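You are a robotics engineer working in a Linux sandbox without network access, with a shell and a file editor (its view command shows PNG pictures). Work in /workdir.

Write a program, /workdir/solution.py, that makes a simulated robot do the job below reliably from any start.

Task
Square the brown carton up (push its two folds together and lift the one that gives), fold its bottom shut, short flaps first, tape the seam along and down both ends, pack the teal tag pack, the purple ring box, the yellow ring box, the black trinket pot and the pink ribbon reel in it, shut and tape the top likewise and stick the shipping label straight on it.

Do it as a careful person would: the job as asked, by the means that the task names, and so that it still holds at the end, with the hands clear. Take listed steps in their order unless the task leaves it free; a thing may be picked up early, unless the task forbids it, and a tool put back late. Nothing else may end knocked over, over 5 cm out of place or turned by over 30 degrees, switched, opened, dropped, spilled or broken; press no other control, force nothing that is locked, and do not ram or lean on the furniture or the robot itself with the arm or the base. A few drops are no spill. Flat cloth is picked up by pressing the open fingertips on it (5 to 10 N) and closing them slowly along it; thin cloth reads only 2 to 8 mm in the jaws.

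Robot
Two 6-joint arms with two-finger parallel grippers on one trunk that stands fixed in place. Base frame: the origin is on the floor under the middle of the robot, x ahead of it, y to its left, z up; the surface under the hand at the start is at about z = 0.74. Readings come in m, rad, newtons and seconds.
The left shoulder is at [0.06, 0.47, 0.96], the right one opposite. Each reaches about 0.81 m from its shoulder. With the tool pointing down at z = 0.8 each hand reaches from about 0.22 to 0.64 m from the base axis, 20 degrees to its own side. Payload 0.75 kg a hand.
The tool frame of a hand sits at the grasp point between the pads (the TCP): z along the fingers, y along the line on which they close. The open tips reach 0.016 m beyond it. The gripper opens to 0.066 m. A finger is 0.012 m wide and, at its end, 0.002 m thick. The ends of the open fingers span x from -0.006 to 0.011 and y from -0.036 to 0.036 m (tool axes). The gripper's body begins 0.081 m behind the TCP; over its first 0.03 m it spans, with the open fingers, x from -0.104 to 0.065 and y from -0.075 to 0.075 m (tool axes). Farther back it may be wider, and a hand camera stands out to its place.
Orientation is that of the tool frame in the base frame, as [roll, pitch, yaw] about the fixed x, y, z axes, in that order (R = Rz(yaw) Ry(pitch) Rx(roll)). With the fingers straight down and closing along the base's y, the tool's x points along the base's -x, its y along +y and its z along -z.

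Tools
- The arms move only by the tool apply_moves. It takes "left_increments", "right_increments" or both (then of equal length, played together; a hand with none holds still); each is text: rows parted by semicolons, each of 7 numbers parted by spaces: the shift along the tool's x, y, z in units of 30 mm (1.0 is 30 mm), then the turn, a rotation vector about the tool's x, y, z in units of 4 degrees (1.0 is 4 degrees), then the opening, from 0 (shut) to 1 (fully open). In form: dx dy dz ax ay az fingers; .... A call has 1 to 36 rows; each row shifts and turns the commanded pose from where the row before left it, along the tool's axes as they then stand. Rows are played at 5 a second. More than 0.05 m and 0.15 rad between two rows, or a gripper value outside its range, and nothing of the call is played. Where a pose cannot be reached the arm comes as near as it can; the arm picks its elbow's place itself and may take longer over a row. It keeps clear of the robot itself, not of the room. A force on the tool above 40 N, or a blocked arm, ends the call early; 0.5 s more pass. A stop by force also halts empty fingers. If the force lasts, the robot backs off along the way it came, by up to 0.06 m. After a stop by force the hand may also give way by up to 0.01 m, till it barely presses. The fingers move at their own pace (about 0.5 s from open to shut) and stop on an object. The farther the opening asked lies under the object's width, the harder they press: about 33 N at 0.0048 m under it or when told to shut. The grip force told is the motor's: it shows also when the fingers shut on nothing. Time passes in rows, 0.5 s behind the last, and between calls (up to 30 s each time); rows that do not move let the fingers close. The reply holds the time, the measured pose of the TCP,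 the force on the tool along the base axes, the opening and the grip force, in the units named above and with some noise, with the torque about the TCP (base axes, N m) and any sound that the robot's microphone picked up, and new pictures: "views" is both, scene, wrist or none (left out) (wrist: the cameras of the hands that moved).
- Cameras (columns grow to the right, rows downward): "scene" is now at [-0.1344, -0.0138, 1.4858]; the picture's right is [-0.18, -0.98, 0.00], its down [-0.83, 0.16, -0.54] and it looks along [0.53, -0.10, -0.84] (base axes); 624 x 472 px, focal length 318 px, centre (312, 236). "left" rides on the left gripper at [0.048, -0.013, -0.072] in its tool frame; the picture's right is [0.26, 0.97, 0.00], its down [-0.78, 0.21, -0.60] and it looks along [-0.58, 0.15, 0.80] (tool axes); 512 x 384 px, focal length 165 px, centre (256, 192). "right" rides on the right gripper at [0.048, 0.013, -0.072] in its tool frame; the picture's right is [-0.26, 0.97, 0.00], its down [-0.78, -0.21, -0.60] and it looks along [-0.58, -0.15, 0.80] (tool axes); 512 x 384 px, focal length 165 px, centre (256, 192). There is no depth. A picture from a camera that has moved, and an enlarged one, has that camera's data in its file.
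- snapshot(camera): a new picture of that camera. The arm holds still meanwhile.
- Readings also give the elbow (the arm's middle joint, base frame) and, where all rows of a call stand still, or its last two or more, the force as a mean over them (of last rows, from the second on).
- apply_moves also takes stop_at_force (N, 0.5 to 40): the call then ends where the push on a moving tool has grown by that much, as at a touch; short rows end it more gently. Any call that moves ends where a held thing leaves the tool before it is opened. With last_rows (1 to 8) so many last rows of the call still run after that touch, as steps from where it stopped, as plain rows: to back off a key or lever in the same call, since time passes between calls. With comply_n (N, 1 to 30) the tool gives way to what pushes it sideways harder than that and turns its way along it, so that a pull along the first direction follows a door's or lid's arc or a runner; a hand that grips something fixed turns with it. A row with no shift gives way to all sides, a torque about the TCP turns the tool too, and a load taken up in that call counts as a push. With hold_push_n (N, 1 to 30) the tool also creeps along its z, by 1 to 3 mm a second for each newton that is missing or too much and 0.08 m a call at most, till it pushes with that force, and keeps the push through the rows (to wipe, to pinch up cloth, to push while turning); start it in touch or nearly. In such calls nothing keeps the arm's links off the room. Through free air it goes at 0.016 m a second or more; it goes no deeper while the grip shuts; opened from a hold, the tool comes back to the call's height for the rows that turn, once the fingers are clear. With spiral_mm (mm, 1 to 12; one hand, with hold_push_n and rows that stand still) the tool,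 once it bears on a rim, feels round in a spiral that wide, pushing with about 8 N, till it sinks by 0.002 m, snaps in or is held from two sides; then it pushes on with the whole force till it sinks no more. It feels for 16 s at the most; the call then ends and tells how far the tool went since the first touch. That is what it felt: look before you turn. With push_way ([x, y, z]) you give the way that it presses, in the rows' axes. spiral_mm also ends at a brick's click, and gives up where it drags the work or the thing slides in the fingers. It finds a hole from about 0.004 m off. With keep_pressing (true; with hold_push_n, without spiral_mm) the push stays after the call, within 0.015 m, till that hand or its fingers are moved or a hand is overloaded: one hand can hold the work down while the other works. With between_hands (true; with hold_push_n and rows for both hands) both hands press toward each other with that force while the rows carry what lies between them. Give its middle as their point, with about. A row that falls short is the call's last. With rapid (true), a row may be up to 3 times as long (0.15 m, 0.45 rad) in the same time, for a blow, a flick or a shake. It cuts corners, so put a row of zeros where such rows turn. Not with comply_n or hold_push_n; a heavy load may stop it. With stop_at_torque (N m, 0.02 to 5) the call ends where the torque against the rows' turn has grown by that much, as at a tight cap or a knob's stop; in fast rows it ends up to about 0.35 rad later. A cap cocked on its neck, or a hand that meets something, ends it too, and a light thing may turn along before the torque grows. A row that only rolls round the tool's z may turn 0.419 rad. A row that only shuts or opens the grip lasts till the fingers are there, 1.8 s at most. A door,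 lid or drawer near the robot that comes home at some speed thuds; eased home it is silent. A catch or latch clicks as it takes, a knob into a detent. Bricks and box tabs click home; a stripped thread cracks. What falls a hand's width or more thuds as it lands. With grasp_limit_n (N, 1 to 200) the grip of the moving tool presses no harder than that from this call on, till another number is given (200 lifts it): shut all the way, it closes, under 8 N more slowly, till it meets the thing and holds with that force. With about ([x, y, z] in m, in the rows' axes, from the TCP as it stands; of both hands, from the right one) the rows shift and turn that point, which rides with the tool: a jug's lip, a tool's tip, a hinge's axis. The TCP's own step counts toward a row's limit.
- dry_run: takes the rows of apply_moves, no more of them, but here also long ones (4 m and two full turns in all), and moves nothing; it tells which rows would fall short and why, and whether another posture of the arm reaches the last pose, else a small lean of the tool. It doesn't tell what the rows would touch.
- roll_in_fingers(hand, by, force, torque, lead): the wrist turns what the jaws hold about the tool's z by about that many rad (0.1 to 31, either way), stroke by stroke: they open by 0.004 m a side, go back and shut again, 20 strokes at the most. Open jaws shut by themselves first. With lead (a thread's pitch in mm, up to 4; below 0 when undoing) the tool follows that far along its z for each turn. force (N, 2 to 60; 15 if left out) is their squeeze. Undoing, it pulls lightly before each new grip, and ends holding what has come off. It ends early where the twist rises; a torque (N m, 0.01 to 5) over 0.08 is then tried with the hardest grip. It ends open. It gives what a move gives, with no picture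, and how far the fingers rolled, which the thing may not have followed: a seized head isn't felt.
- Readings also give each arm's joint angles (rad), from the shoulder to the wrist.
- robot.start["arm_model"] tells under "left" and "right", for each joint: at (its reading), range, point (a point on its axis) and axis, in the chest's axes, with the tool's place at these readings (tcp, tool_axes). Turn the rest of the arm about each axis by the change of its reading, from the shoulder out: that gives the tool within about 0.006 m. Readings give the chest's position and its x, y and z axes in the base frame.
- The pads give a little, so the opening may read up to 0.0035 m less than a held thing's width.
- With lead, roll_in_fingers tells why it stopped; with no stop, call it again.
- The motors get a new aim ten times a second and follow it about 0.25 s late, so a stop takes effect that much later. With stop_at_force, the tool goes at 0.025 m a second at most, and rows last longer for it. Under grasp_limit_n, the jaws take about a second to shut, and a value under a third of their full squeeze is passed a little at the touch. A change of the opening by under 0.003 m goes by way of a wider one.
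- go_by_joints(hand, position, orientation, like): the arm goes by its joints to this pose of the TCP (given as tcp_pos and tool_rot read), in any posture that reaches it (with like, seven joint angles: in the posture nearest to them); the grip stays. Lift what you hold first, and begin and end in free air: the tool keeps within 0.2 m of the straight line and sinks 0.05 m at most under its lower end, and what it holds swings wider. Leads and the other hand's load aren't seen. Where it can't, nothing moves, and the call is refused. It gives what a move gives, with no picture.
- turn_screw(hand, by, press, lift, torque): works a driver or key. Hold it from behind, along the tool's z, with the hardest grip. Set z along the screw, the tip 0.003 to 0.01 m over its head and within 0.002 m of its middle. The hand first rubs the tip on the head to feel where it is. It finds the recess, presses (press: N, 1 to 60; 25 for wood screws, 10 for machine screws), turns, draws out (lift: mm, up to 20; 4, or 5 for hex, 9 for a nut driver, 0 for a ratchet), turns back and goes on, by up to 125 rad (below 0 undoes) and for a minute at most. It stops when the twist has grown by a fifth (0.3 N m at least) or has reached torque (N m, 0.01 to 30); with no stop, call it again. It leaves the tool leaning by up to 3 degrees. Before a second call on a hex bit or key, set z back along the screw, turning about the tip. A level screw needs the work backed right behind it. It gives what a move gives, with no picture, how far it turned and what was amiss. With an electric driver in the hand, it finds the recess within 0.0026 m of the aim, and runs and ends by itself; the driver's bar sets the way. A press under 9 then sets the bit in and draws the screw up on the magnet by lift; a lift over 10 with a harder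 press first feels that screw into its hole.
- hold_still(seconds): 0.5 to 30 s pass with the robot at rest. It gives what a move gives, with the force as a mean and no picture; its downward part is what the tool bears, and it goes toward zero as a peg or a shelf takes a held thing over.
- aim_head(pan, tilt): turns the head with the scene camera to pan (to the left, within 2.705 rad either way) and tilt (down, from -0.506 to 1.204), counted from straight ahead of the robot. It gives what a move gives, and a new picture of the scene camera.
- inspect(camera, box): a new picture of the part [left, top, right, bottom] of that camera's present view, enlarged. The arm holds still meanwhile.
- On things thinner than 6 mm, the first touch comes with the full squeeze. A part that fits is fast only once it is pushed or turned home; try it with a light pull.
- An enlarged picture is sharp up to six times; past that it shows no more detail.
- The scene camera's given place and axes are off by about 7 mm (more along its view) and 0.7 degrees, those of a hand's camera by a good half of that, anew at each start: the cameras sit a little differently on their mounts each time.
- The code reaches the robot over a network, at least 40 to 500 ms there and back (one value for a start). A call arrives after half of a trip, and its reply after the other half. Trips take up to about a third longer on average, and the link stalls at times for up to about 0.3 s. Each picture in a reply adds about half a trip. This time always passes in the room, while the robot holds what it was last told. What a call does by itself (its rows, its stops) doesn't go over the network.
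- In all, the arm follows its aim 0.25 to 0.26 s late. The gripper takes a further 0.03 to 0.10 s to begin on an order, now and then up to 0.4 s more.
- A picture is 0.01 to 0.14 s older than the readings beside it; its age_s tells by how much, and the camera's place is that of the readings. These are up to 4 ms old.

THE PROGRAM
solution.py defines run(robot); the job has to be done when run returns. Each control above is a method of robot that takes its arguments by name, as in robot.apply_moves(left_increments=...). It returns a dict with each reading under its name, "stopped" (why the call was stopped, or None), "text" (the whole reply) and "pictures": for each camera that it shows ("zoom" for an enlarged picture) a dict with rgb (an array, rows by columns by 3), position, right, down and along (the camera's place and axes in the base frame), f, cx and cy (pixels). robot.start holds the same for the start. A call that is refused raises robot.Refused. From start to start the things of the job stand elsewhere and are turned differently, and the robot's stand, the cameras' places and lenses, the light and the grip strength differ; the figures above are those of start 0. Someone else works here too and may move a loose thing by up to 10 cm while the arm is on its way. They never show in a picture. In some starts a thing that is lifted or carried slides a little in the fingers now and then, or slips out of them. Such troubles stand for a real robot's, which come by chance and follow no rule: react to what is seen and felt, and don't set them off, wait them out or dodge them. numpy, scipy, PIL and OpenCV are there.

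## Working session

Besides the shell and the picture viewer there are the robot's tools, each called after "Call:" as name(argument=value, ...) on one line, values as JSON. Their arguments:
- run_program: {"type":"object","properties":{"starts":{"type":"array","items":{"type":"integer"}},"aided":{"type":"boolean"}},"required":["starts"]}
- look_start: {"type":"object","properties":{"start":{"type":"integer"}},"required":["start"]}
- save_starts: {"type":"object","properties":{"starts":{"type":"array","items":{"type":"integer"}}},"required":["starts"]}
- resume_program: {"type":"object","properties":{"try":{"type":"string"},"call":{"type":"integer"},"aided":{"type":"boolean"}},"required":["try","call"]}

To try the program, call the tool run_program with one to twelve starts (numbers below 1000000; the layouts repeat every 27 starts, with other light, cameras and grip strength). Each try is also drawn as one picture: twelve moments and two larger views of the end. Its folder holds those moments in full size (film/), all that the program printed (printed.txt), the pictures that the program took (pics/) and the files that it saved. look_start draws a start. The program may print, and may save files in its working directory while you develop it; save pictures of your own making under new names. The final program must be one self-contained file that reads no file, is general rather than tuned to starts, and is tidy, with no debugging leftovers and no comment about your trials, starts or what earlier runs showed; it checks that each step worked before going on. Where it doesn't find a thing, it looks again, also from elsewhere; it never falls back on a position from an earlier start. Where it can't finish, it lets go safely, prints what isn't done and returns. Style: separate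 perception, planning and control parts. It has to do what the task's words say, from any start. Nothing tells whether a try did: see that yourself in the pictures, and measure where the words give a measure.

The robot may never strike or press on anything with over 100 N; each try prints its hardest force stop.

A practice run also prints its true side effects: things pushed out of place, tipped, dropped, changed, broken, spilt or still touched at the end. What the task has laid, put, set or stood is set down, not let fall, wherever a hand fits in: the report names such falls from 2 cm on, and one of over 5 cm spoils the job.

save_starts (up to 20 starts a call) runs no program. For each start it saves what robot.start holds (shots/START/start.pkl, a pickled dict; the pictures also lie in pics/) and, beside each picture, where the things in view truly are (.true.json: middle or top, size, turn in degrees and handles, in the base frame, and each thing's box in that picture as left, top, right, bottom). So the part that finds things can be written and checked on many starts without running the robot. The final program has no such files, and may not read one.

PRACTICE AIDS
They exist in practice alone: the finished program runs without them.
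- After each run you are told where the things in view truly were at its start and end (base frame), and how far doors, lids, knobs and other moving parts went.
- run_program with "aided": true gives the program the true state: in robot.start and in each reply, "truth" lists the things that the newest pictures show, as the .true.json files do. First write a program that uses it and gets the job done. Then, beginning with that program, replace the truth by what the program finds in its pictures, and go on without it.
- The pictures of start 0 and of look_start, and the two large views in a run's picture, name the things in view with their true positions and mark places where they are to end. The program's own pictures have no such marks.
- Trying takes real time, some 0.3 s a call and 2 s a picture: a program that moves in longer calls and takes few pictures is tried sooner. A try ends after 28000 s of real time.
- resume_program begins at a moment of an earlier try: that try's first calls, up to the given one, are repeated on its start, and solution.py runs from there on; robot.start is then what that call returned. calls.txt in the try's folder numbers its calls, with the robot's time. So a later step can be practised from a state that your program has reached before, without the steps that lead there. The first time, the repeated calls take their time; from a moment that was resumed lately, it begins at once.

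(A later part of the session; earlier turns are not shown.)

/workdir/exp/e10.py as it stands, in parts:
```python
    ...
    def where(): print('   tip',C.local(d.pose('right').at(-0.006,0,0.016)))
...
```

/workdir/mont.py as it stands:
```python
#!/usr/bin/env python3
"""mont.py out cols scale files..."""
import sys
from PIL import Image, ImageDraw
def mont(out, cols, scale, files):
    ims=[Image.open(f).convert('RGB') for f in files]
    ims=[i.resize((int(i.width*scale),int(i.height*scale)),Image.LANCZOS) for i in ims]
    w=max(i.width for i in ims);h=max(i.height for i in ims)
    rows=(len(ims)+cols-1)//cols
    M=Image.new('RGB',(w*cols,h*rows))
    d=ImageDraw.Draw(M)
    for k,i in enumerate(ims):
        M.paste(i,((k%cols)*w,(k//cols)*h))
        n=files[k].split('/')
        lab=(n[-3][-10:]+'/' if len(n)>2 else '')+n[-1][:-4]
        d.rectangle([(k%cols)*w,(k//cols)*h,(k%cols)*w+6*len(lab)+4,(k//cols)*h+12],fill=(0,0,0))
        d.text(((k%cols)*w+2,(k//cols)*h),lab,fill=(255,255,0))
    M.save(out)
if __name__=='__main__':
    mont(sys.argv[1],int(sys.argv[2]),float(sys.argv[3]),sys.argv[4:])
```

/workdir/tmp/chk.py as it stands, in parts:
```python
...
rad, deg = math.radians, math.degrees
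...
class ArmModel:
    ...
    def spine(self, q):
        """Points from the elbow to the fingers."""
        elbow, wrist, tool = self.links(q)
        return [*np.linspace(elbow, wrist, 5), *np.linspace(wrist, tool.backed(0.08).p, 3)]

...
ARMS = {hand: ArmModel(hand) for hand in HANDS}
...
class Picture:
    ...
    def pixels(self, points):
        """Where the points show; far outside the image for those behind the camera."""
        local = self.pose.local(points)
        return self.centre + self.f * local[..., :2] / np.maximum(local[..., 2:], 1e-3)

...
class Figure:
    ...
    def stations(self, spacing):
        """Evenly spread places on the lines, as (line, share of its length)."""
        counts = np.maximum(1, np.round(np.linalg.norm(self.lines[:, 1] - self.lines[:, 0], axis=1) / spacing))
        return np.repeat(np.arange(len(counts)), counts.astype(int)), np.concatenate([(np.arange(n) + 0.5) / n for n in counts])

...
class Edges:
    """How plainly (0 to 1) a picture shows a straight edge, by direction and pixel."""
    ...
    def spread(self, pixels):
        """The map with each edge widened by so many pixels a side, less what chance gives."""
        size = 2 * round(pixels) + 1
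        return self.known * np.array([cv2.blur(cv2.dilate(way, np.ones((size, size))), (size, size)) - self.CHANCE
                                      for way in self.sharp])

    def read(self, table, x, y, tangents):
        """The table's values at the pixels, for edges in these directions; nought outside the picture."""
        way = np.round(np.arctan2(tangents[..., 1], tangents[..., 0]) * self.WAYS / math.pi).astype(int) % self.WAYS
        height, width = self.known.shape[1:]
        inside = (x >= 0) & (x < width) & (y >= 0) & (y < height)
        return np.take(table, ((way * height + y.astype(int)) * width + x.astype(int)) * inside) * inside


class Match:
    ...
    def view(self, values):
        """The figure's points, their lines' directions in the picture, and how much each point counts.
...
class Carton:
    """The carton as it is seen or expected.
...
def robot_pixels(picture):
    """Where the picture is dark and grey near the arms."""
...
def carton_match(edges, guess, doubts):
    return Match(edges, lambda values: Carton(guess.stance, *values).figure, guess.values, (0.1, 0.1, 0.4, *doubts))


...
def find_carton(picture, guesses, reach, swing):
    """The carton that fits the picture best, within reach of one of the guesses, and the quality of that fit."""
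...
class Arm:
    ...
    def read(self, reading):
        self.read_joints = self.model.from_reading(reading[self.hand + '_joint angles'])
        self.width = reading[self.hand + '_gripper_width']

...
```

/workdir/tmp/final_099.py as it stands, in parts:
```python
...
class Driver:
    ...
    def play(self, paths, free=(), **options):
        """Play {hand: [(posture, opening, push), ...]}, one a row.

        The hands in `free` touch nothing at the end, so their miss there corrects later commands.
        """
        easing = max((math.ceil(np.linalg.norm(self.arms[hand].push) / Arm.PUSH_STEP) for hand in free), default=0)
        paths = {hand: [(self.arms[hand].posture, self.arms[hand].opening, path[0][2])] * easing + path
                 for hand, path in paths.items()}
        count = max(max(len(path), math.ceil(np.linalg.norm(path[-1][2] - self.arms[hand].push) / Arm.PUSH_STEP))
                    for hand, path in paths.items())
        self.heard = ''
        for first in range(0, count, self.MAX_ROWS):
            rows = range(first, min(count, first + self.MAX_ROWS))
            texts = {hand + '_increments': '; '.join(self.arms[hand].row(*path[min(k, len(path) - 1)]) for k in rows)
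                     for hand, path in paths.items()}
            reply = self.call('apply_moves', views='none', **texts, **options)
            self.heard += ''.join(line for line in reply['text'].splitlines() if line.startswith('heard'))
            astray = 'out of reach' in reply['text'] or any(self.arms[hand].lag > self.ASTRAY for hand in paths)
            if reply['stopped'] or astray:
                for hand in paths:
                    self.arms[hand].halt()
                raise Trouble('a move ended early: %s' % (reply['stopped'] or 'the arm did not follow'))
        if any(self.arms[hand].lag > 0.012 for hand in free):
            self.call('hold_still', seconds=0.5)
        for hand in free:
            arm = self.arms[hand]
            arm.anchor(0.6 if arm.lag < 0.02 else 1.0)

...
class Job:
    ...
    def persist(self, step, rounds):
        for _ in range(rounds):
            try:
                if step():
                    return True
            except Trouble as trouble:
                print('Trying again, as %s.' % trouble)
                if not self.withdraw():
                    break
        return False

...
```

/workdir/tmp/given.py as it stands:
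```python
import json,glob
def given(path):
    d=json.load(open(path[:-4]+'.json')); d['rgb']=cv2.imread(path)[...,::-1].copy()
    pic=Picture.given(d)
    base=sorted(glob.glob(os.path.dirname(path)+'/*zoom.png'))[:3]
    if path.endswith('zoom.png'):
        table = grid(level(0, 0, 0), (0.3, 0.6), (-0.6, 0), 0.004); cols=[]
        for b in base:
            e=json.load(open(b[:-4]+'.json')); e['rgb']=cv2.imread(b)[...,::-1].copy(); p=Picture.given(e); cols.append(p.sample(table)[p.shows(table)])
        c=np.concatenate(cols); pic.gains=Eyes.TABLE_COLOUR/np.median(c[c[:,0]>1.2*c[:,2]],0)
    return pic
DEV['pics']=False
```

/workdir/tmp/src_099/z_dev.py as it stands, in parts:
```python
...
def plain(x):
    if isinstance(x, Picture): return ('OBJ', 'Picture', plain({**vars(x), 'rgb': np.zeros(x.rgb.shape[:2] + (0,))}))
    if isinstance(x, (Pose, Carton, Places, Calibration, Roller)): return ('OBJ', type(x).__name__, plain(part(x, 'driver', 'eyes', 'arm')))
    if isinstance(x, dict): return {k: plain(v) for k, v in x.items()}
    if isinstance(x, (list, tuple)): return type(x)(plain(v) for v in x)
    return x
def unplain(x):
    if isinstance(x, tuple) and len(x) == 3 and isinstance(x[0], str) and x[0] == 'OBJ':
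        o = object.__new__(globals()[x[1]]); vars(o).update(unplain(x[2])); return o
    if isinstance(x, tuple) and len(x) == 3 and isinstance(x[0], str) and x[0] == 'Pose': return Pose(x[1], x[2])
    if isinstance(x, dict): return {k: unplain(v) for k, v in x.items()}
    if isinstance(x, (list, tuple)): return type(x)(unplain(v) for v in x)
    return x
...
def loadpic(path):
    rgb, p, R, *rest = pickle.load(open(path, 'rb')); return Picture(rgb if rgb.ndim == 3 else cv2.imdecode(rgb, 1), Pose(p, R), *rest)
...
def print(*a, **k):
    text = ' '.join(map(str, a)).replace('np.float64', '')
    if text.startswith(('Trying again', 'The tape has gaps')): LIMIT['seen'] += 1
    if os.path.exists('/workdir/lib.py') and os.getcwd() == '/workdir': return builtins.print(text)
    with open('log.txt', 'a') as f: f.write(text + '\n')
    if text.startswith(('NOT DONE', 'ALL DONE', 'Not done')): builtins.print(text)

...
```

```bash
cd /workdir && cat tmp/reg_carton.py; cat lib.py; sed -n '/^class Eyes/,$p' src/c_cameras.py
```

```text
import os; os.environ['OMP_NUM_THREADS']='1'; os.environ['OPENBLAS_NUM_THREADS']='1'
import sys; sys.path.insert(0,'/workdir')
from lib import *
import glob, multiprocessing as mp, builtins
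cv2.setNumThreads(1); DEV['pics']=False
def old_mask(picture):
    rgb = cv2.GaussianBlur(picture.rgb.astype(np.float32), (0, 0), 1.0)
    grey = ((rgb[..., 0] < 1.2 * rgb[..., 2] + 4) & (rgb.max(2) < 110)).astype(np.uint8)
    return cv2.dilate(cv2.morphologyEx(grey, cv2.MORPH_OPEN, np.ones((7, 7))), np.ones((7, 7))) > 0
G=find_carton.__globals__; new_mask=G['robot_pixels']
def one(f):
    st=unplain(pickle.load(open(f,'rb'))); n=st['dev']['n']; step=st['dev']['step']
    if step<2 or step in (7,8,9,13,14): return
    p=os.path.dirname(f)+'/p%04d.pic'%(n+1+(6<=step<=10))
    if not os.path.exists(p): return
    pic=loadpic(p); pic.arms=[x for h,a in st['arms'].items() for x in ARMS[h].spine(a['read_joints'])]
    c=st['job']['carton']; out=[]
    for m in (old_mask,new_mask):
        G['robot_pixels']=m; r,q=find_carton(pic,[c],0.03,rad(10)); out.append((np.array(r.values),q))
    return p,step,c.stance,np.array(c.values),out
if __name__=='__main__':
    fs=[f for f in sorted(glob.glob('/workdir/runs/%s_start*/ck_????.pkl'%sys.argv[1]))]
    with mp.Pool(2) as P: R=[r for r in P.map(one,fs,4) if r]
    pickle.dump(R,open('/workdir/tmp/reg_%s.pkl'%sys.argv[1],'wb'))
    fmt=lambda v:(v*[1000,1000,57.3,1,1,1,1,1]).round().astype(int)
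    for p,step,stance,e,((a,qa),(b,qb)) in R:
        if np.any(np.abs(fmt(a)-fmt(b))>[3,3,2,3,8,8,8,8]) or qb<min(.52,qa-.01): builtins.print(p[14:],step,stance,'exp',fmt(e)[3:],fmt(a),'%.2f'%qa,fmt(b),'%.2f'%qb)
    builtins.print(len(R),np.percentile([r[4][1][1]-r[4][0][1] for r in R],[0,5,50,95,100]))
import glob as _g
for _f in sorted(_g.glob('/workdir/src/*.py')): exec(compile(open(_f).read(),_f,'exec'))
class Eyes:
    """Takes pictures whose camera poses are the true ones."""

    TABLE_COLOUR = vec(190, 150, 110)

    def __init__(self, driver):
        self.driver = driver
        self.calibration = Calibration()
        self.gains = {}  # for each camera, what gives the table its usual colour
        self.head = None

    def aim_head(self, pan, tilt):
        self.head = Picture.given(self.driver.call('aim_head', pan=pan, tilt=tilt)['pictures']['scene'])

    def raw(self, camera, box=None):
        """A shot as the robot reports it: (camera, picture, joint readings)."""
        if box is None:
            data = self.driver.call('snapshot', camera=camera)['pictures'][camera]
        else:
            data = self.driver.call('inspect', camera=camera, box=box)['pictures']['zoom']
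        joints = self.driver.arms[camera].read_joints if camera in HANDS else None
        return camera, Picture.given(data), joints

    def corrected(self, shot):
        camera, picture, joints = shot
        arms = [point for arm in self.driver.arms.values() for point in arm.model.spine(arm.joints)]
        return Picture(picture.rgb, self.calibration.true_pose(camera, picture.pose, joints), picture.f,
                       picture.centre, self.gains.get(camera), arms)

    def look(self, camera):
        return self.corrected(self.raw(camera))

    def box_around(self, point, radius):
        """The part of the head camera's view that holds a ball, shaped like the whole view."""
        head = self.corrected(('scene', self.head, None))
        size = np.array(head.rgb.shape[1::-1])
        half = np.minimum(size / size[1] * head.f * radius / head.pose.local(point)[2], size / 2)
        middle = np.clip(head.pixels(point), half, size - half)
        return [int(round(v)) for v in (*(middle - half), *(middle + half))]

    def zoom(self, point, radius):
        """An enlarged picture of the head camera around a point."""
        return self.corrected(self.raw('scene', self.box_around(point, radius)))

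    def learn(self, shots):
        """Calibrate by shots of the same things from many places. Returns the doubt (m) that is left."""
        self.calibration.views = [(camera, picture.pose, joints) for camera, picture, joints in shots]
        self.calibration.tracks = feature_tracks([picture for _, picture, _ in shots])
        table = grid(level(0, 0, 0), (0.3, 0.6), (-0.6, 0), 0.004)
        for name in ('scene', *HANDS):
            colours = np.concatenate([picture.sample(table)[picture.shows(table)] for camera, picture, _ in shots if camera == name])
            self.gains[name] = self.TABLE_COLOUR / np.median(colours[colours[:, 0] > 1.2 * colours[:, 2]], 0)
        return self.refit()

    def refit(self):
        doubt = self.calibration.fit()
        for hand, arm in self.driver.arms.items():
            arm.set_offsets(self.calibration.offsets(hand))
        return doubt
```

```bash
cd /workdir && cat > tmp/flapset.py <<'EOF'
import os; os.environ['OMP_NUM_THREADS']='1'; os.environ['OPENBLAS_NUM_THREADS']='1'
import sys; sys.path.insert(0,'/workdir')
from lib import *
import glob, multiprocessing as mp, builtins
cv2.setNumThreads(1); DEV['pics']=False
exec(open('/workdir/tmp/given.py').read())
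def cases():
    out=[]
    for f in sorted(glob.glob('/workdir/runs/0[89][0-9]_start*/ck_????.pkl')+glob.glob('/workdir/runs/1[0-9][0-9]_start*/ck_????.pkl')):
        if f.split('/')[-2][:3] in ('080','081','083','084','085','087','088','089','091','092','095','096','097','098'): continue
        st=unplain(pickle.load(open(f,'rb'))); n=st['dev']['n']; step=st['dev']['step']; c=st['job']['carton']
        if c.stance not in ('upended','upright') or step not in (3,5,6,11): continue
        p=os.path.dirname(f)+'/p%04d.pic'%(n+1+(6<=step<=10))
        if not os.path.exists(p) or c.left>80: continue
        out.append((p,step,plain(c),[x for h,a in st['arms'].items() for x in ARMS[h].spine(a['read_joints'])]))
    for p,v in (('75/pics/332',(0,0,0,0)),('75/pics/342',(0,-28,0,-32)),('80/pics/368',(0,0,0,0)),('80/pics/377',(0,-28,0,-32))):
        out.append(('/workdir/runs/099_start%s_zoom.png'%p,5,plain(Carton('upright',.385,-.105,0,91,*v)),[]))
    return out
def load(case):
    p,step,c,arms=case
    pic=given(p) if p.endswith('png') else loadpic(p); pic.arms=arms
    return pic,unplain(c)
def one(case):
    pic,c=load(case)
    r,q=find_carton(pic,[c],0.03,rad(10))
    return case,np.array(r.values),q
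fmt=lambda v:(np.array(v)*[1000,1000,57.3,1,1,1,1,1]).round().astype(int)
if __name__=='__main__':
    C=cases()
    with mp.Pool(2) as P: R=P.map(one,C,4)
    pickle.dump(R,open('/workdir/tmp/flap_%s.pkl'%sys.argv[1],'wb'))
    for (p,step,c,_),v,q in R:
        e=fmt(unplain(c).values)
        if np.any(np.abs(fmt(v)-e)[4:]>20): builtins.print(p[14:],step,'exp',e[3:],fmt(v)[3:],'%.2f'%q)
    builtins.print(len(R))
EOF
time python3 tmp/flapset.py base
```

```text
082_start0/p0450.pic 11 exp [ 93 -58 -28 -54 -40] [ 93 -60   1 -57 -40] 0.60
082_start12/p0133.pic 3 exp [ 87 -36  70 -67  68] [89 -4 69 16 43] 0.41
082_start12/p0146.pic 3 exp [ 90 -28  71 -55  68] [ 89 -29  71 -57  41] 0.63
082_start12/p0154.pic 3 exp [ 89 -29  62 -57  62] [ 89 -29  71 -57  40] 0.64
082_start12/p0477.pic 11 exp [ 93 -61  70 -54  67] [ 92  -9  70 -55  59] 0.66
082_start13/p0441.pic 11 exp [ 93 -56 -40 -55 -35] [ 92 -56   1 -54 -35] 0.59
082_start2/p0485.pic 11 exp [ 91 -56 -25 -51 -38] [ 91 -57   0 -51 -36] 0.64
082_start3/p0184.pic 3 exp [ 88 -37  62 -67  62] [ 88 -37  67 -68  10] 0.66
082_start3/p0503.pic 11 exp [ 92 -59 -24 -51 -38] [ 93 -61   1 -53 -40] 0.62
082_start3/p0521.pic 11 exp [ 93 -62  67 -53  66] [ 93  -8  68 -54  57] 0.68
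082_start4/p0492.pic 11 exp [ 92 -59 -26 -53 -37] [ 93 -60   1 -60 -27] 0.61
082_start6/p0471.pic 11 exp [ 93 -55 -28 -52 -40] [ 92 -56   0 -52 -37] 0.61
082_start9/p0126.pic 3 exp [ 92 -38  62 -60  62] [ 87 -38  68 -60  33] 0.66
082_start9/p0467.pic 11 exp [ 92 -58 -25 -52 -37] [ 93 -58   1 -54 -37] 0.63
086_start14/p0492.pic 11 exp [ 92 -59  72 -53  70] [ 93  -2  91 -54  65] 0.66
086_start15/p0135.pic 3 exp [ 88 -37  72 -58  70] [ 87  11  71 -67  86] 0.65
086_start15/p0161.pic 3 exp [ 89 -36  62 -58  62] [ 89 -36  74 -58  22] 0.65
086_start15/p0489.pic 11 exp [ 93 -57 -29 -52 -38] [ 92 -58  -1 -53 -32] 0.60
086_start16/p0139.pic 3 exp [ 90 -38  62 -66  62] [ 87 -37  71 -69  38] 0.63
086_start17/p0139.pic 3 exp [ 90 -38  62 -55  62] [ 88 -38  73 -59  25] 0.66
086_start17/p0462.pic 11 exp [ 92 -56 -25 -51 -39] [ 93 -58   1 -53 -37] 0.62
086_start19/p0467.pic 11 exp [ 93 -58 -29 -54 -38] [ 93 -58  -1 -56 -38] 0.64
086_start21/p0293.pic 5 exp [ 93   9 -28  -3 -32] [ 91   8 -64  -3 -37] 0.59
086_start22/p0307.pic 5 exp [ 93   2 -28   1 -32] [ 92   3 -69   0 -32] 0.59
086_start22/p0322.pic 5 exp [ 92 -58 -69 -58 -32] [ 93 -59 -40 -53 -34] 0.64
086_start23/p0457.pic 11 exp [ 93 -58 -25 -54 -38] [ 93 -59   1 -53 -39] 0.63
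086_start26/p0291.pic 5 exp [92  3 -1  0  0] [ 92 -55  -1   0  -1] 0.58
086_start26/p0471.pic 11 exp [ 92 -57 -25 -52 -40] [ 93 -58   1 -53 -38] 0.60
090_start18/p0455.pic 11 exp [ 92 -57 -25 -53 -34] [ 92 -57   0 -53 -31] 0.60
090_start28/p0340.pic 5 exp [ 93   2 -28   1 -32] [ 93 -58 -25   0 -33] 0.60
090_start28/p0518.pic 11 exp [ 93 -58 -25 -52 -38] [ 93 -58  -2 -51 -35] 0.65
090_start29/p0139.pic 3 exp [ 88 -37  62 -57  62] [ 89 -36  72 -59   9] 0.65
090_start29/p0538.pic 11 exp [ 91 -59 -26 -52 -39] [ 91 -61  -1 -53 -38] 0.62
090_start32/p0128.pic 3 exp [ 92 -36  62 -59  62] [ 89 -36  73 -60  40] 0.66
090_start32/p0499.pic 11 exp [ 92 -54 -28 -53 -39] [ 93 -58   1 -57 -38] 0.62
090_start33/p0490.pic 11 exp [ 93 -58 -25 -53 -39] [ 93 -59   2 -53 -39] 0.64
090_start36/p0470.pic 11 exp [ 92 -56 -25 -52 -38] [ 92 -57   0 -53 -37] 0.62
090_start40/p0449.pic 11 exp [ 92 -57 -24 -52 -36] [ 93 -58   1 -52 -37] 0.61
090_start43/p0140.pic 3 exp [ 90 -38  62 -58  62] [ 88 -37  72 -65  37] 0.64
090_start43/p0453.pic 11 exp [ 92 -57 -28 -52 -39] [ 92 -58   0 -54 -39] 0.61
090_start48/p0303.pic 5 exp [ 93 -69 -28   0 -32] [ 92 -63 -65   0 -40] 0.60
090_start48/p0312.pic 5 exp [ 92 -63 -65   0 -40] [ 92   2 -65  -3 -38] 0.60
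090_start48/p0329.pic 5 exp [ 92 -58 -63 -58 -37] [ 93 -57 -29 -53 -40] 0.65
090_start49/p0332.pic 5 exp [ 93  -1 -28   1 -32] [ 93 -26 -33   1 -38] 0.60
094_start57/p0155.pic 3 exp [ 88   1  74 -55  64] [ 87 -38  74 -57  64] 0.70
094_start57/p0516.pic 11 exp [ 90 -57 -25 -51 -40] [ 90 -59   1 -51 -37] 0.63
094_start66/p0129.pic 3 exp [ 93 -40  62 -54  62] [ 88 -39  30 -61  69] 0.68
094_start66/p0138.pic 3 exp [ 88 -39  62 -62  62] [ 87 -39  30 -62  71] 0.67
094_start66/p0147.pic 3 exp [ 87 -39  62 -62  62] [ 87 -39  29 -62  73] 0.69
094_start67/p0452.pic 11 exp [ 92 -56 -29 -52 -37] [ 92 -56   0 -53 -32] 0.59
094_start68/p0476.pic 11 exp [ 92 -58 -25 -53 -41] [ 93 -59   0 -55 -29] 0.61
094_start69/p0469.pic 11 exp [ 93 -57 -28 -55 -39] [ 93 -58   0 -58 -36] 0.60
094_start70/p0134.pic 3 exp [ 91   3   2 -60 -15] [ 90 -38   2 -67 -15] 0.66
094_start70/p0143.pic 3 exp [ 90   3   2 -64 -15] [ 88 -39   1 -68 -16] 0.66
094_start72/p0451.pic 11 exp [ 92 -56 -28 -53 -38] [ 92 -57   0 -53 -35] 0.61
094_start74/p0469.pic 11 exp [ 93 -57 -31 -52 -39] [ 93 -58   3 -53 -35] 0.61
099_start75/pics/332_zoom.png 5 exp [91  0  0  0  0] [ 93 -68   1   3   2] 0.62
099_start80/pics/368_zoom.png 5 exp [91  0  0  0  0] [ 92 -56   2   1   0] 0.59
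099_start80/pics/377_zoom.png 5 exp [ 91   0 -28   0 -32] [ 92 -57 -33   1 -35] 0.60
490
real	3m11.054s
user	6m1.027s
sys	0m6.630s
```

```bash
cd /workdir && cat > tmp/flaptab.py <<'EOF'
import sys; sys.argv=['x']; __name__='x'
exec(open('/workdir/tmp/flapset.py').read())
R=pickle.load(open('/workdir/tmp/flap_base.pkl','rb'))
OPT=np.arange(-75,96,5.0)
def tab(r):
    case,v,q=r; pic,c=load(case)
    edges=Edges(pic,robot_pixels(pic)); m=carton_match(edges,c,(20,25,25,25,25)); out=[]
    narrow=edges.spread(0.35*m.STEP*m.scale)
    for idx in (4,5,6,7):
        rows=[]
        for o in OPT:
            w=v.copy(); w[idx]=o
            pts,tg,wt=m.view(w); px=pic.pixels(pts).T
            rows.append([np.bincount(m.stations[0],wt*x,36) for x in (1,edges.read(m.wide,*px,tg),edges.read(edges.known,*px,tg))])
        out.append(rows)
    return np.array(out,np.float32)
import __main__; __main__.tab=tab; tab.__module__='__main__'
with mp.Pool(2) as P: TB=P.map(tab,R,4)
pickle.dump(np.array(TB),open('/workdir/tmp/flaptab.pkl','wb'))
EOF
time python3 tmp/flaptab.py; ./py <<'EOF'
import glob
fs=['082_start12/p0477','082_start3/p0521','086_start14/p0492','086_start15/p0135','094_start66/p0138','090_start49/p0332','090_start48/p0303','086_start22/p0307']
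for i,f in enumerate(fs): cv2.imwrite('tmp/q%d_%s.png'%(i,f.replace('/','_')),loadpic('runs/'+f+'.pic').rgb[...,::-1])
os.system('./mont.py tmp/m.png 4 0.6 tmp/q?_0*.png; rm tmp/q?_0*.png')
EOF
```

```text
real	1m22.820s
user	2m35.407s
sys	0m6.759s
```

View /workdir/tmp/m.png

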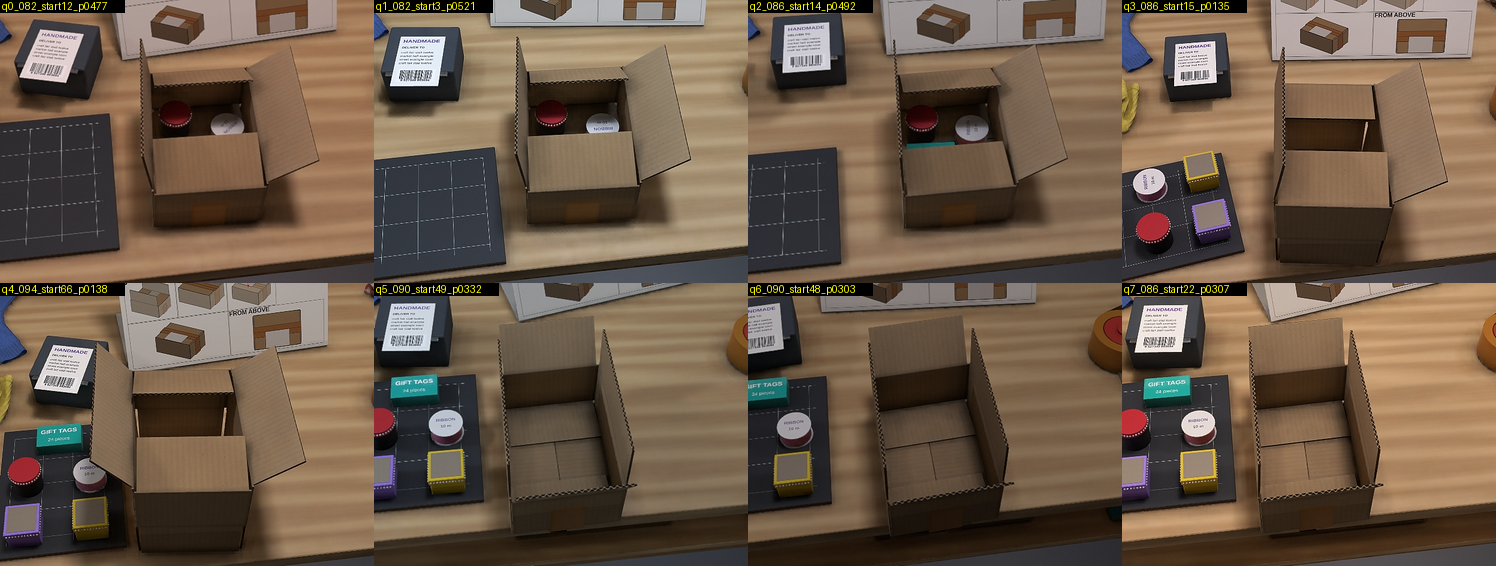

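```bash
cd /workdir && cat > tmp/flapeval.py <<'EOF'
R=pickle.load(open('/workdir/tmp/flap_base.pkl','rb')); TB=pickle.load(open('/workdir/tmp/flaptab.pkl','rb'))
OPT=np.arange(-75,96,5.0)
E=np.array([unplain(r[0][2]).values for r in R])[:,4:]; V=np.array([r[1] for r in R])[:,4:]; step=np.array([r[0][1] for r in R]); names=[r[0][0][14:] for r in R]
Tr=V.copy()
fresh=(step==5)&(V[:,2]>-20); Tr[fresh,0]=1; E[fresh,0]=0
m=(step==3)&(E[:,0]>-5)&(V[:,0]<-30); E[m,0]=-40
m=(step>=5)&((V[:,1]<-20)|(E[:,1]<-20)); Tr[m,1]=-30; E[m,1]=-28
m=(step==3)&(V[:,1]>20); Tr[m,1]=72
m=(step==3)&(E[:,3]>55); Tr[m,3]=70
n,s,k=TB[...,0,:],TB[...,1,:],TB[...,2,:]
def ev(tag,score,pri=0.6):
    sc=score-pri*((OPT-E[...,None])/25)**2
    good=np.abs(OPT-Tr[...,None])<16
    mg=np.where(good,sc,-1e9).max(2)-np.where(~good,sc,-1e9).max(2)
    print(tag,'wrong',(mg<0).sum(0),'fresh-left margins',np.sort(mg[fresh,0])[:8].round(1),'other-left',np.sort(mg[~fresh,0])[:6].round(1),'right',np.sort(mg[:,2])[:3].round(1))
    return mg
d=s-0.25*n
ev('base',d.sum(-1))
for pw in (0.5,0.75,1):
  for c in (2,4,8):
    for ch in (0.25,0.35):
        ev('pw%.2f c%d ch%.2f'%(pw,c,ch),((s-ch*n)*((16+c)/(n+c))**pw).sum(-1))
for neg in (1.5,2,3):
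    for ch in (.15,.25):
        d=s-ch*n; ev('neg%.1f %.2f'%(neg,ch),np.where(d<0,neg*d,d).sum(-1))
for ch in (.35,.45): ev('ch%.2f'%ch,(s-ch*n).sum(-1))
EOF
./py < tmp/flapeval.py
```

```text
base wrong [10 40  0 12] fresh-left margins [-6.9 -4.1 -4.  -3.5 -2.2 -1.4 -1.2 -0.3] other-left [-19.4  -0.2  10.1  11.   11.5  12. ] right [1.9 2.8 4.4]
pw0.50 c2 ch0.25 wrong [ 1 34  2  3] fresh-left margins [4.2 5.3 5.6 5.9 6.1 7.  7.5 7.5] other-left [-14.5   3.2   9.9  10.   10.6  10.6] right [-1.5 -0.3  1. ]
pw0.50 c2 ch0.35 wrong [ 1 52  2  3] fresh-left margins [ 7.8  8.6  9.   9.   9.8 10.4 11.  11. ] other-left [-11.6   5.    6.4   6.8   8.1   8.2] right [-1.5 -0.3  1. ]
pw0.50 c4 ch0.25 wrong [ 1 34  1  3] fresh-left margins [2.6 3.8 4.5 4.7 5.4 5.8 6.4 6.4] other-left [-15.    2.9  10.7  10.8  11.3  11.3] right [-1.1  0.1  1.3]
pw0.50 c4 ch0.35 wrong [ 1 52  1  3] fresh-left margins [ 6.6  7.8  7.9  8.7  8.8  9.9 10.1 10.5] other-left [-11.9   4.9   7.    7.4   8.6   8.6] right [-1.1  0.1  1.3]
pw0.50 c8 ch0.25 wrong [ 1 35  1  5] fresh-left margins [0.7 2.1 2.9 3.1 4.2 4.8 4.9 4.9] other-left [-15.7   2.3  11.5  11.8  12.2  12.3] right [-0.6  0.8  1.6]
pw0.50 c8 ch0.35 wrong [ 1 51  1  5] fresh-left margins [5.1 6.6 6.8 7.5 8.4 8.6 8.8 9.3] other-left [-12.4   4.6   7.8   8.1   9.3   9.3] right [-0.6  0.8  1.6]
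pw0.75 c2 ch0.25 wrong [ 1 37  6  3] fresh-left margins [ 7.6  8.7  9.7 10.2 10.3 10.5 10.5 10.7] other-left [-12.3   4.8   6.3   6.8   7.3   7.4] right [-3.2 -2.7 -1.8]
pw0.75 c2 ch0.35 wrong [ 1 59  5  3] fresh-left margins [ 9.6 10.  11.  12.  12.3 12.4 12.9 13. ] other-left [-10.    3.8   4.2   4.9   5.3   5.6] right [-3.2 -2.7 -0.4]
pw0.75 c4 ch0.25 wrong [ 1 33  3  3] fresh-left margins [6.4 7.7 8.4 8.6 8.7 9.  9.2 9.4] other-left [-13.    4.4   7.6   8.3   8.4   8.7] right [-2.7 -2.  -0.8]
pw0.75 c4 ch0.35 wrong [ 1 55  2  3] fresh-left margins [ 9.1  9.6 10.6 10.6 10.8 11.6 11.8 12. ] other-left [-10.4   5.1   5.1   6.    6.5   6.6] right [-2.7 -2.   0. ]
pw0.75 c8 ch0.25 wrong [ 1 34  2  3] fresh-left margins [4.6 5.4 5.7 6.3 6.5 7.3 7.6 7.6] other-left [-14.    3.6   9.4   9.8   9.9  10.2] right [-2.  -1.   0.6]
pw0.75 c8 ch0.35 wrong [ 1 52  2  3] fresh-left margins [ 8.1  8.4  9.2  9.3  9.8 10.2 10.8 11.1] other-left [-11.1   5.6   6.3   6.3   7.5   7.7] right [-2.  -1.   0.6]
pw1.00 c2 ch0.25 wrong [ 2 38 14  3] fresh-left margins [ 8.7 10.2 11.8 11.8 12.5 12.9 13.5 13.7] other-left [-9.9 -0.   2.3  2.8  2.9  3.9] right [-4.9 -4.8 -4.5]
pw1.00 c2 ch0.35 wrong [ 2 64 14  3] fresh-left margins [ 9.1 11.7 11.9 13.2 13.7 13.8 14.4 15. ] other-left [-8.4 -0.8  0.6  1.5  1.7  1.9] right [-4.9 -4.8 -3.5]
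pw1.00 c4 ch0.25 wrong [ 1 36 13  3] fresh-left margins [ 8.   8.   9.4 10.4 11.3 11.4 11.5 11.8] other-left [-11.1   4.3   4.4   5.3   5.7   5.9] right [-4.2 -4.1 -3.1]
pw1.00 c4 ch0.35 wrong [ 1 60 13  3] fresh-left margins [ 9.1 10.1 11.1 11.6 12.8 13.2 13.6 13.7] other-left [-9.   2.5  2.8  2.9  4.   4.1] right [-4.2 -4.1 -1.9]
pw1.00 c8 ch0.25 wrong [ 1 35  6  3] fresh-left margins [6.2 7.7 8.6 8.9 9.2 9.3 9.6 9.6] other-left [-12.4   4.9   6.9   7.3   8.1   8.1] right [-3.2 -2.8 -1.4]
pw1.00 c8 ch0.35 wrong [ 1 58  5  3] fresh-left margins [ 8.8  9.1 10.1 11.3 11.4 11.6 11.6 12.2] other-left [-9.9  4.5  4.8  5.8  6.1  6.1] right [-3.2 -2.8 -0.5]
neg1.5 0.15 wrong [15 32  1 14] fresh-left margins [-10.2  -7.9  -7.2  -5.2  -5.1  -4.8  -3.7  -3.5] other-left [-23.4  -0.7  12.3  12.6  13.5  14.5] right [-0.7  2.8  4.4]
neg1.5 0.25 wrong [ 6 45  0 11] fresh-left margins [-4.9 -2.5 -2.1 -1.5 -0.2  1.3  1.4  1.6] other-left [-19.8   2.7   9.8  11.   12.3  13.8] right [2.3 4.4 4.4]
neg2.0 0.15 wrong [12 41  0 12] fresh-left margins [-8.7 -7.1 -6.1 -3.8 -3.7 -3.3 -2.6 -2.3] other-left [-23.4   1.5  12.6  13.5  15.1  15.7] right [1.1 2.8 4.1]
neg2.0 0.25 wrong [ 4 70  0  8] fresh-left margins [-2.8 -1.  -0.9  1.1  1.9  3.1  3.5  4.1] other-left [-20.2   5.6   9.4  11.   12.7  12.9] right [2.1 4.  4.4]
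neg3.0 0.15 wrong [ 8 72  0  9] fresh-left margins [-5.8 -5.6 -4.1 -0.9 -0.8 -0.4 -0.   0.3] other-left [-23.4   5.9  12.6  13.5  15.6  16.6] right [2.8 3.5 4.4]
neg3.0 0.25 wrong [ 1 78  0  7] fresh-left margins [1.2 1.6 2.2 6.  6.1 6.8 7.3 7.9] other-left [-21.    8.8  10.9  11.   11.4  12.1] right [1.9 3.3 4.3]
ch0.35 wrong [ 2 47  0 10] fresh-left margins [-0.8  1.4  1.7  2.3  3.1  3.7  4.4  5. ] other-left [-15.4   2.5   7.5   8.5   9.4  10.6] right [2.8 4.4 4.4]
ch0.45 wrong [ 1 65  0 22] fresh-left margins [ 5.3  6.9  7.8  8.4  8.5  8.7  9.8 10.3] other-left [-10.4   5.    5.2   5.9   6.1   6.9] right [0.7 1.7 2.1]
```

```bash
cd /workdir && (sed '/^ev(.base/,$d' tmp/flapeval.py; cat <<'EOF'
for tag,score in (('base',d.sum(-1)),('new',((s-.3*n)*np.sqrt(22/(n+6))).sum(-1))):
    mg=ev(tag,score); sc=score-.6*((OPT-E[...,None])/25)**2; best=OPT[sc.argmax(2)]
    for j in range(4):
        print(j,[(names[i][:3]+names[i][9:17],int(step[i]),int(E[i,j]),int(Tr[i,j]),int(best[i,j])) for i in np.flatnonzero(mg[:,j]<0) if not (j==1 and step[i]==11 and abs(best[i,j])<6)])
EOF
) | ./py
```

```text
base wrong [10 40  0 12] fresh-left margins [-6.9 -4.1 -4.  -3.5 -2.2 -1.4 -1.2 -0.3] other-left [-19.4  -0.2  10.1  11.   11.5  12. ] right [1.9 2.8 4.4]
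0 [('08212/p0133', 3, -36, -3, 20), ('08626/p0291', 5, 0, 1, -70), ('09028/p0332', 5, 0, 1, -75), ('09028/p0340', 5, 0, 1, -75), ('09048/p0295', 5, 0, 1, -75), ('09048/p0303', 5, 0, 1, -65), ('09049/p0332', 5, 0, 1, -25), ('09470/p0152', 3, 4, 7, -40), ('09975/pics/', 5, 0, 1, -70), ('09980/pics/', 5, 0, 1, -75)]
1 [('0826/p0299.', 5, -28, -30, -65), ('08621/p0293', 5, -28, -30, -65), ('08621/p0308', 5, -28, -30, -75), ('08621/p0317', 6, -28, -30, -75), ('08621/p0330', 6, -28, -30, -75), ('08621/p0467', 11, -28, -30, -60), ('08621/p0478', 11, -28, -30, -65), ('08622/p0307', 5, -28, -30, -65), ('09029/p0202', 3, 88, 72, 90), ('09048/p0303', 5, -28, -30, -65), ('09048/p0312', 5, -28, -30, -65), ('09457/p0201', 3, 88, 72, 90), ('09466/p0147', 3, 62, 72, 30)]
2 []
3 [('08212/p0133', 3, 67, 70, 40), ('08212/p0146', 3, 67, 70, 40), ('08212/p0154', 3, 62, 70, 40), ('08213/p0124', 3, 62, 70, 40), ('0823/p0184.', 3, 62, 70, 10), ('0829/p0126.', 3, 62, 70, 30), ('08615/p0161', 3, 62, 70, 20), ('08616/p0139', 3, 62, 70, 40), ('08617/p0139', 3, 62, 70, 25), ('09029/p0202', 3, 88, 70, 90), ('09043/p0140', 3, 62, 70, 35), ('09457/p0201', 3, 88, 70, 90)]
new wrong [ 1 44  1  4] fresh-left margins [3.6 5.  5.5 5.9 6.8 7.1 7.3 7.7] other-left [-13.8   3.7   9.4   9.5  10.4  10.4] right [-0.9  0.5  1.5]
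0 [('09470/p0152', 3, 4, 7, -40)]
1 [('08614/p0473', 11, 78, 97, 80), ('08621/p0293', 5, -28, -30, -65), ('08626/p0460', 11, -28, -30, 75), ('09018/p0444', 11, -28, -30, 75), ('09029/p0202', 3, 88, 72, 90), ('09051/p0475', 11, 2, 2, 75), ('09454/p0455', 11, -28, -30, 75), ('09457/p0201', 3, 88, 72, 90), ('09462/p0487', 11, 1, 1, 80)]
2 [('0820/p0134.', 3, -55, -67, -50)]
3 [('08212/p0133', 3, 67, 70, 40), ('08213/p0124', 3, 62, 70, 40), ('09029/p0202', 3, 88, 70, 90), ('09457/p0201', 3, 88, 70, 90)]
```

```bash
cd /workdir; for d in runs/082_* runs/086_* runs/090_* runs/093_* runs/094_* runs/099_*; do f=$d/log.txt; [ -f $f ] || f=$d/printed.txt; echo "$(basename $d): $(grep -hE "^Trying|^Withdraw|^Not done|^NOT DONE|gaps|thud" $f | sed 's/Trying again, as //; s/a move ended early: //; s/; the commanded pose.*//' | cut -c1-70 | tr '\n' '|')"; done
```

```text
082_start0: stopped in row 3 (right hand): the force on the tool passed its limit |the arm did not follow.|the label is still on the feeder.|the carton is no longer where it was seen.|NOT DONE: halted in step 12|
082_start12: the arm did not follow.|the left flap does not go down.|stopped in row 17 (left hand): the force on the tool passed its limit |
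082_start13: the arm did not follow.|the teal tag pack is no longer where it was seen.|the label is still on the feeder.|the label is no longer where it was seen.|NOT DONE: halted in step 12|
082_start2: stopped in row 14 (right hand): the held thing left the tool|the label is still on the feeder.|the shipping label is not to be seen.|the shipping label is not to be seen.|NOT DONE: halted in step 12|
082_start3: the pink ribbon reel is no longer where it was seen.|stopped in row 17 (left hand): the force on the tool passed its limit |
082_start4: the arm did not follow.|
082_start6: the tape gun is out of reach.|NOT DONE shut and tape the top|
082_start7: the yellow ring box is no longer where it was seen.|
082_start8: the yellow ring box is no longer where it was seen.|
082_start9: stopped in row 27 (right hand): the held thing left the tool|the teal tag pack is not in the fingers.|the tape gun is not to be seen.|the tape gun is not to be seen.|NOT DONE: halted in step 11|
086_start14: the teal tag pack is not in the fingers.|stopped in row 4 (left hand): the held thing left the tool|the yellow ring box is no longer where it was seen.|stopped in row 18 (left hand): the force on the tool passed its limit |
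086_start15: the left flap does not go down.|
086_start16: the right flap does not go down.|the right hand cannot reach [ 0.517 -0.067  1.082] pointing [ 0.06  0.|Withdrawing again, as the right hand cannot reach [ 0.527 -0.068  1.07|Withdrawing again, as the right hand cannot reach [ 0.525 -0.068  1.07|Withdrawing again, as the right hand cannot reach [ 0.525 -0.068  1.07|NOT DONE shut and tape the bottom|
086_start17: 
086_start19: the purple ring box is no longer where it was seen.|
086_start20: 
086_start21: no hand can get at the teal tag pack.|the teal tag pack is no longer where it was seen.|
086_start22: no hand can get at the teal tag pack.|no hand can get at the teal tag pack.|no hand can get at the teal tag pack.|no hand can get at the teal tag pack.|no hand can get at the teal tag pack.|NOT DONE: halted in step 6|
086_start23: the teal tag pack is no longer where it was seen.|
086_start24: The tape has gaps on the seam.|the purple ring box is no longer where it was seen.|the left hand cannot reach [0.322 0.063 0.862] pointing [ 0.29 -0.31 -|the left hand cannot reach [0.322 0.063 0.862] pointing [ 0.29 -0.31 -|the left hand cannot reach [0.323 0.063 0.862] pointing [ 0.29 -0.31 -|NOT DONE: halted in step 7|
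086_start25: go_by_joints was refused: it found no way there; nothing moved.|
086_start26: 
090_start18: the pink ribbon reel is no longer where it was seen.|
090_start27: stopped in row 3 (right hand): the force on the tool passed its limit |The tape has gaps on the seam.|
090_start28: the black trinket pot is no longer where it was seen.|
090_start29: stopped in row 8 (right hand): the held thing left the tool|the arm did not follow.|
090_start32: go_by_joints was refused: it found no way there; nothing moved.|the teal tag pack is no longer where it was seen.|
090_start33: 
090_start36: 
090_start40: The tape has gaps on the seam.|
090_start43: 
090_start48: a flap is not in the fingers.|the teal tag pack is no longer where it was seen.|the teal tag pack is no longer where it was seen.|the purple ring box is no longer where it was seen.|
090_start49: stopped in row 11 (right hand): the held thing left the tool|stopped in row 13 (right hand): the held thing left the tool|the tape gun is not to be seen.|the tape gun is not to be seen.|the tape gun is not to be seen.|NOT DONE put the tape gun back|
090_start51: the pink ribbon reel is no longer where it was seen.|
093_start54: stopped in row 4 (right hand): the force on the tool passed its limit |stopped in row 14 (right hand): the held thing left the tool|stopped in row 29 (left hand): the force on the tool passed its limit |stopped in row 6 (right hand): the force on the tool passed its limit |the carton is not to be seen.|stopped in row 6 (right hand): the force on the tool passed its limit |stopped in row 6 (right hand): the force on the tool passed its limit |stopped in row 29 (left hand): the force on the tool passed its limit |the carton is not to be seen.|Not done: open the top; pack the teal tag pack; pack the purple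 ring b|
093_start55: 
093_start56: 
093_start57: the purple ring box is no longer where it was seen.|stopped in row 2 (left hand): the held thing left the tool|the purple ring box is no longer where it was seen.|the purple ring box is no longer where it was seen.|the purple ring box is no longer where it was seen.|the purple ring box is no longer where it was seen.|the purple ring box is no longer where it was seen.|Not done: pack the purple ring box; pack the yellow ring box; pack the|
093_start58: 
093_start59: the teal tag pack is no longer where it was seen.|
093_start60: the black trinket pot is no longer where it was seen.|
093_start61: 
093_start62: stopped in row 29 (left hand): the force on the tool passed its limit |stopped in row 7 (right hand): the force on the tool passed its limit |stopped in row 6 (right hand): the force on the tool passed its limit |the carton is no longer where it was seen.|stopped in row 26 (left hand): the force on the tool passed its limit |stopped in row 26 (left hand): the force on the tool passed its limit |the carton is not to be seen.|Not done: open the top; pack the teal tag pack; pack the purple ring b|
093_start63: 
093_start64: the teal tag pack is no longer where it was seen.|the teal tag pack is no longer where it was seen.|
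093_start65: the left flap does not go down.|
094_start54: the black trinket pot is no longer where it was seen.|
094_start57: a flap is not in the fingers.|the far end is out of the tape gun's reach.|
094_start62: 
094_start66: the purple ring box is no longer where it was seen.|
094_start67: 
094_start68: 
094_start69:   #239 heard: thud|  TEXT #239 heard: thud|stopped in row 24 (right hand): the held thing left the tool|
094_start70: a flap is not in the fingers.|a flap is not in the fingers.|the right flap does not go down.|
094_start71: the teal tag pack is no longer where it was seen.|the left hand cannot reach [0.5   0.032 0.87 ] pointing [ 0.   -0.29 -|the left hand cannot reach [0.5   0.032 0.87 ] pointing [ 0.   -0.29 -|the left hand cannot reach [0.5   0.032 0.87 ] pointing [ 0.   -0.29 -|the left hand cannot reach [0.5   0.032 0.87 ] pointing [ 0.   -0.29 -|NOT DONE: halted in step 6|
094_start72: 
094_start73: 
094_start74: 
099_start75: a flap is not in the fingers.|
099_start76: the left flap does not go down.|
099_start77: 
099_start78: the teal tag pack is no longer where it was seen.|
099_start79: the left flap does not go down.|
099_start80: a flap is not in the fingers.|
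099_start81: the black trinket pot is no longer where it was seen.|
099_start82: stopped in row 9 (right hand): the held thing left the tool|
099_start83: 
099_start84: 
099_start85: 
099_start86: the arm did not follow.|go_by_joints was refused: it found no way there; nothing moved.|the arm did not follow.|go_by_joints was refused: it found no way there; nothing moved.|
```

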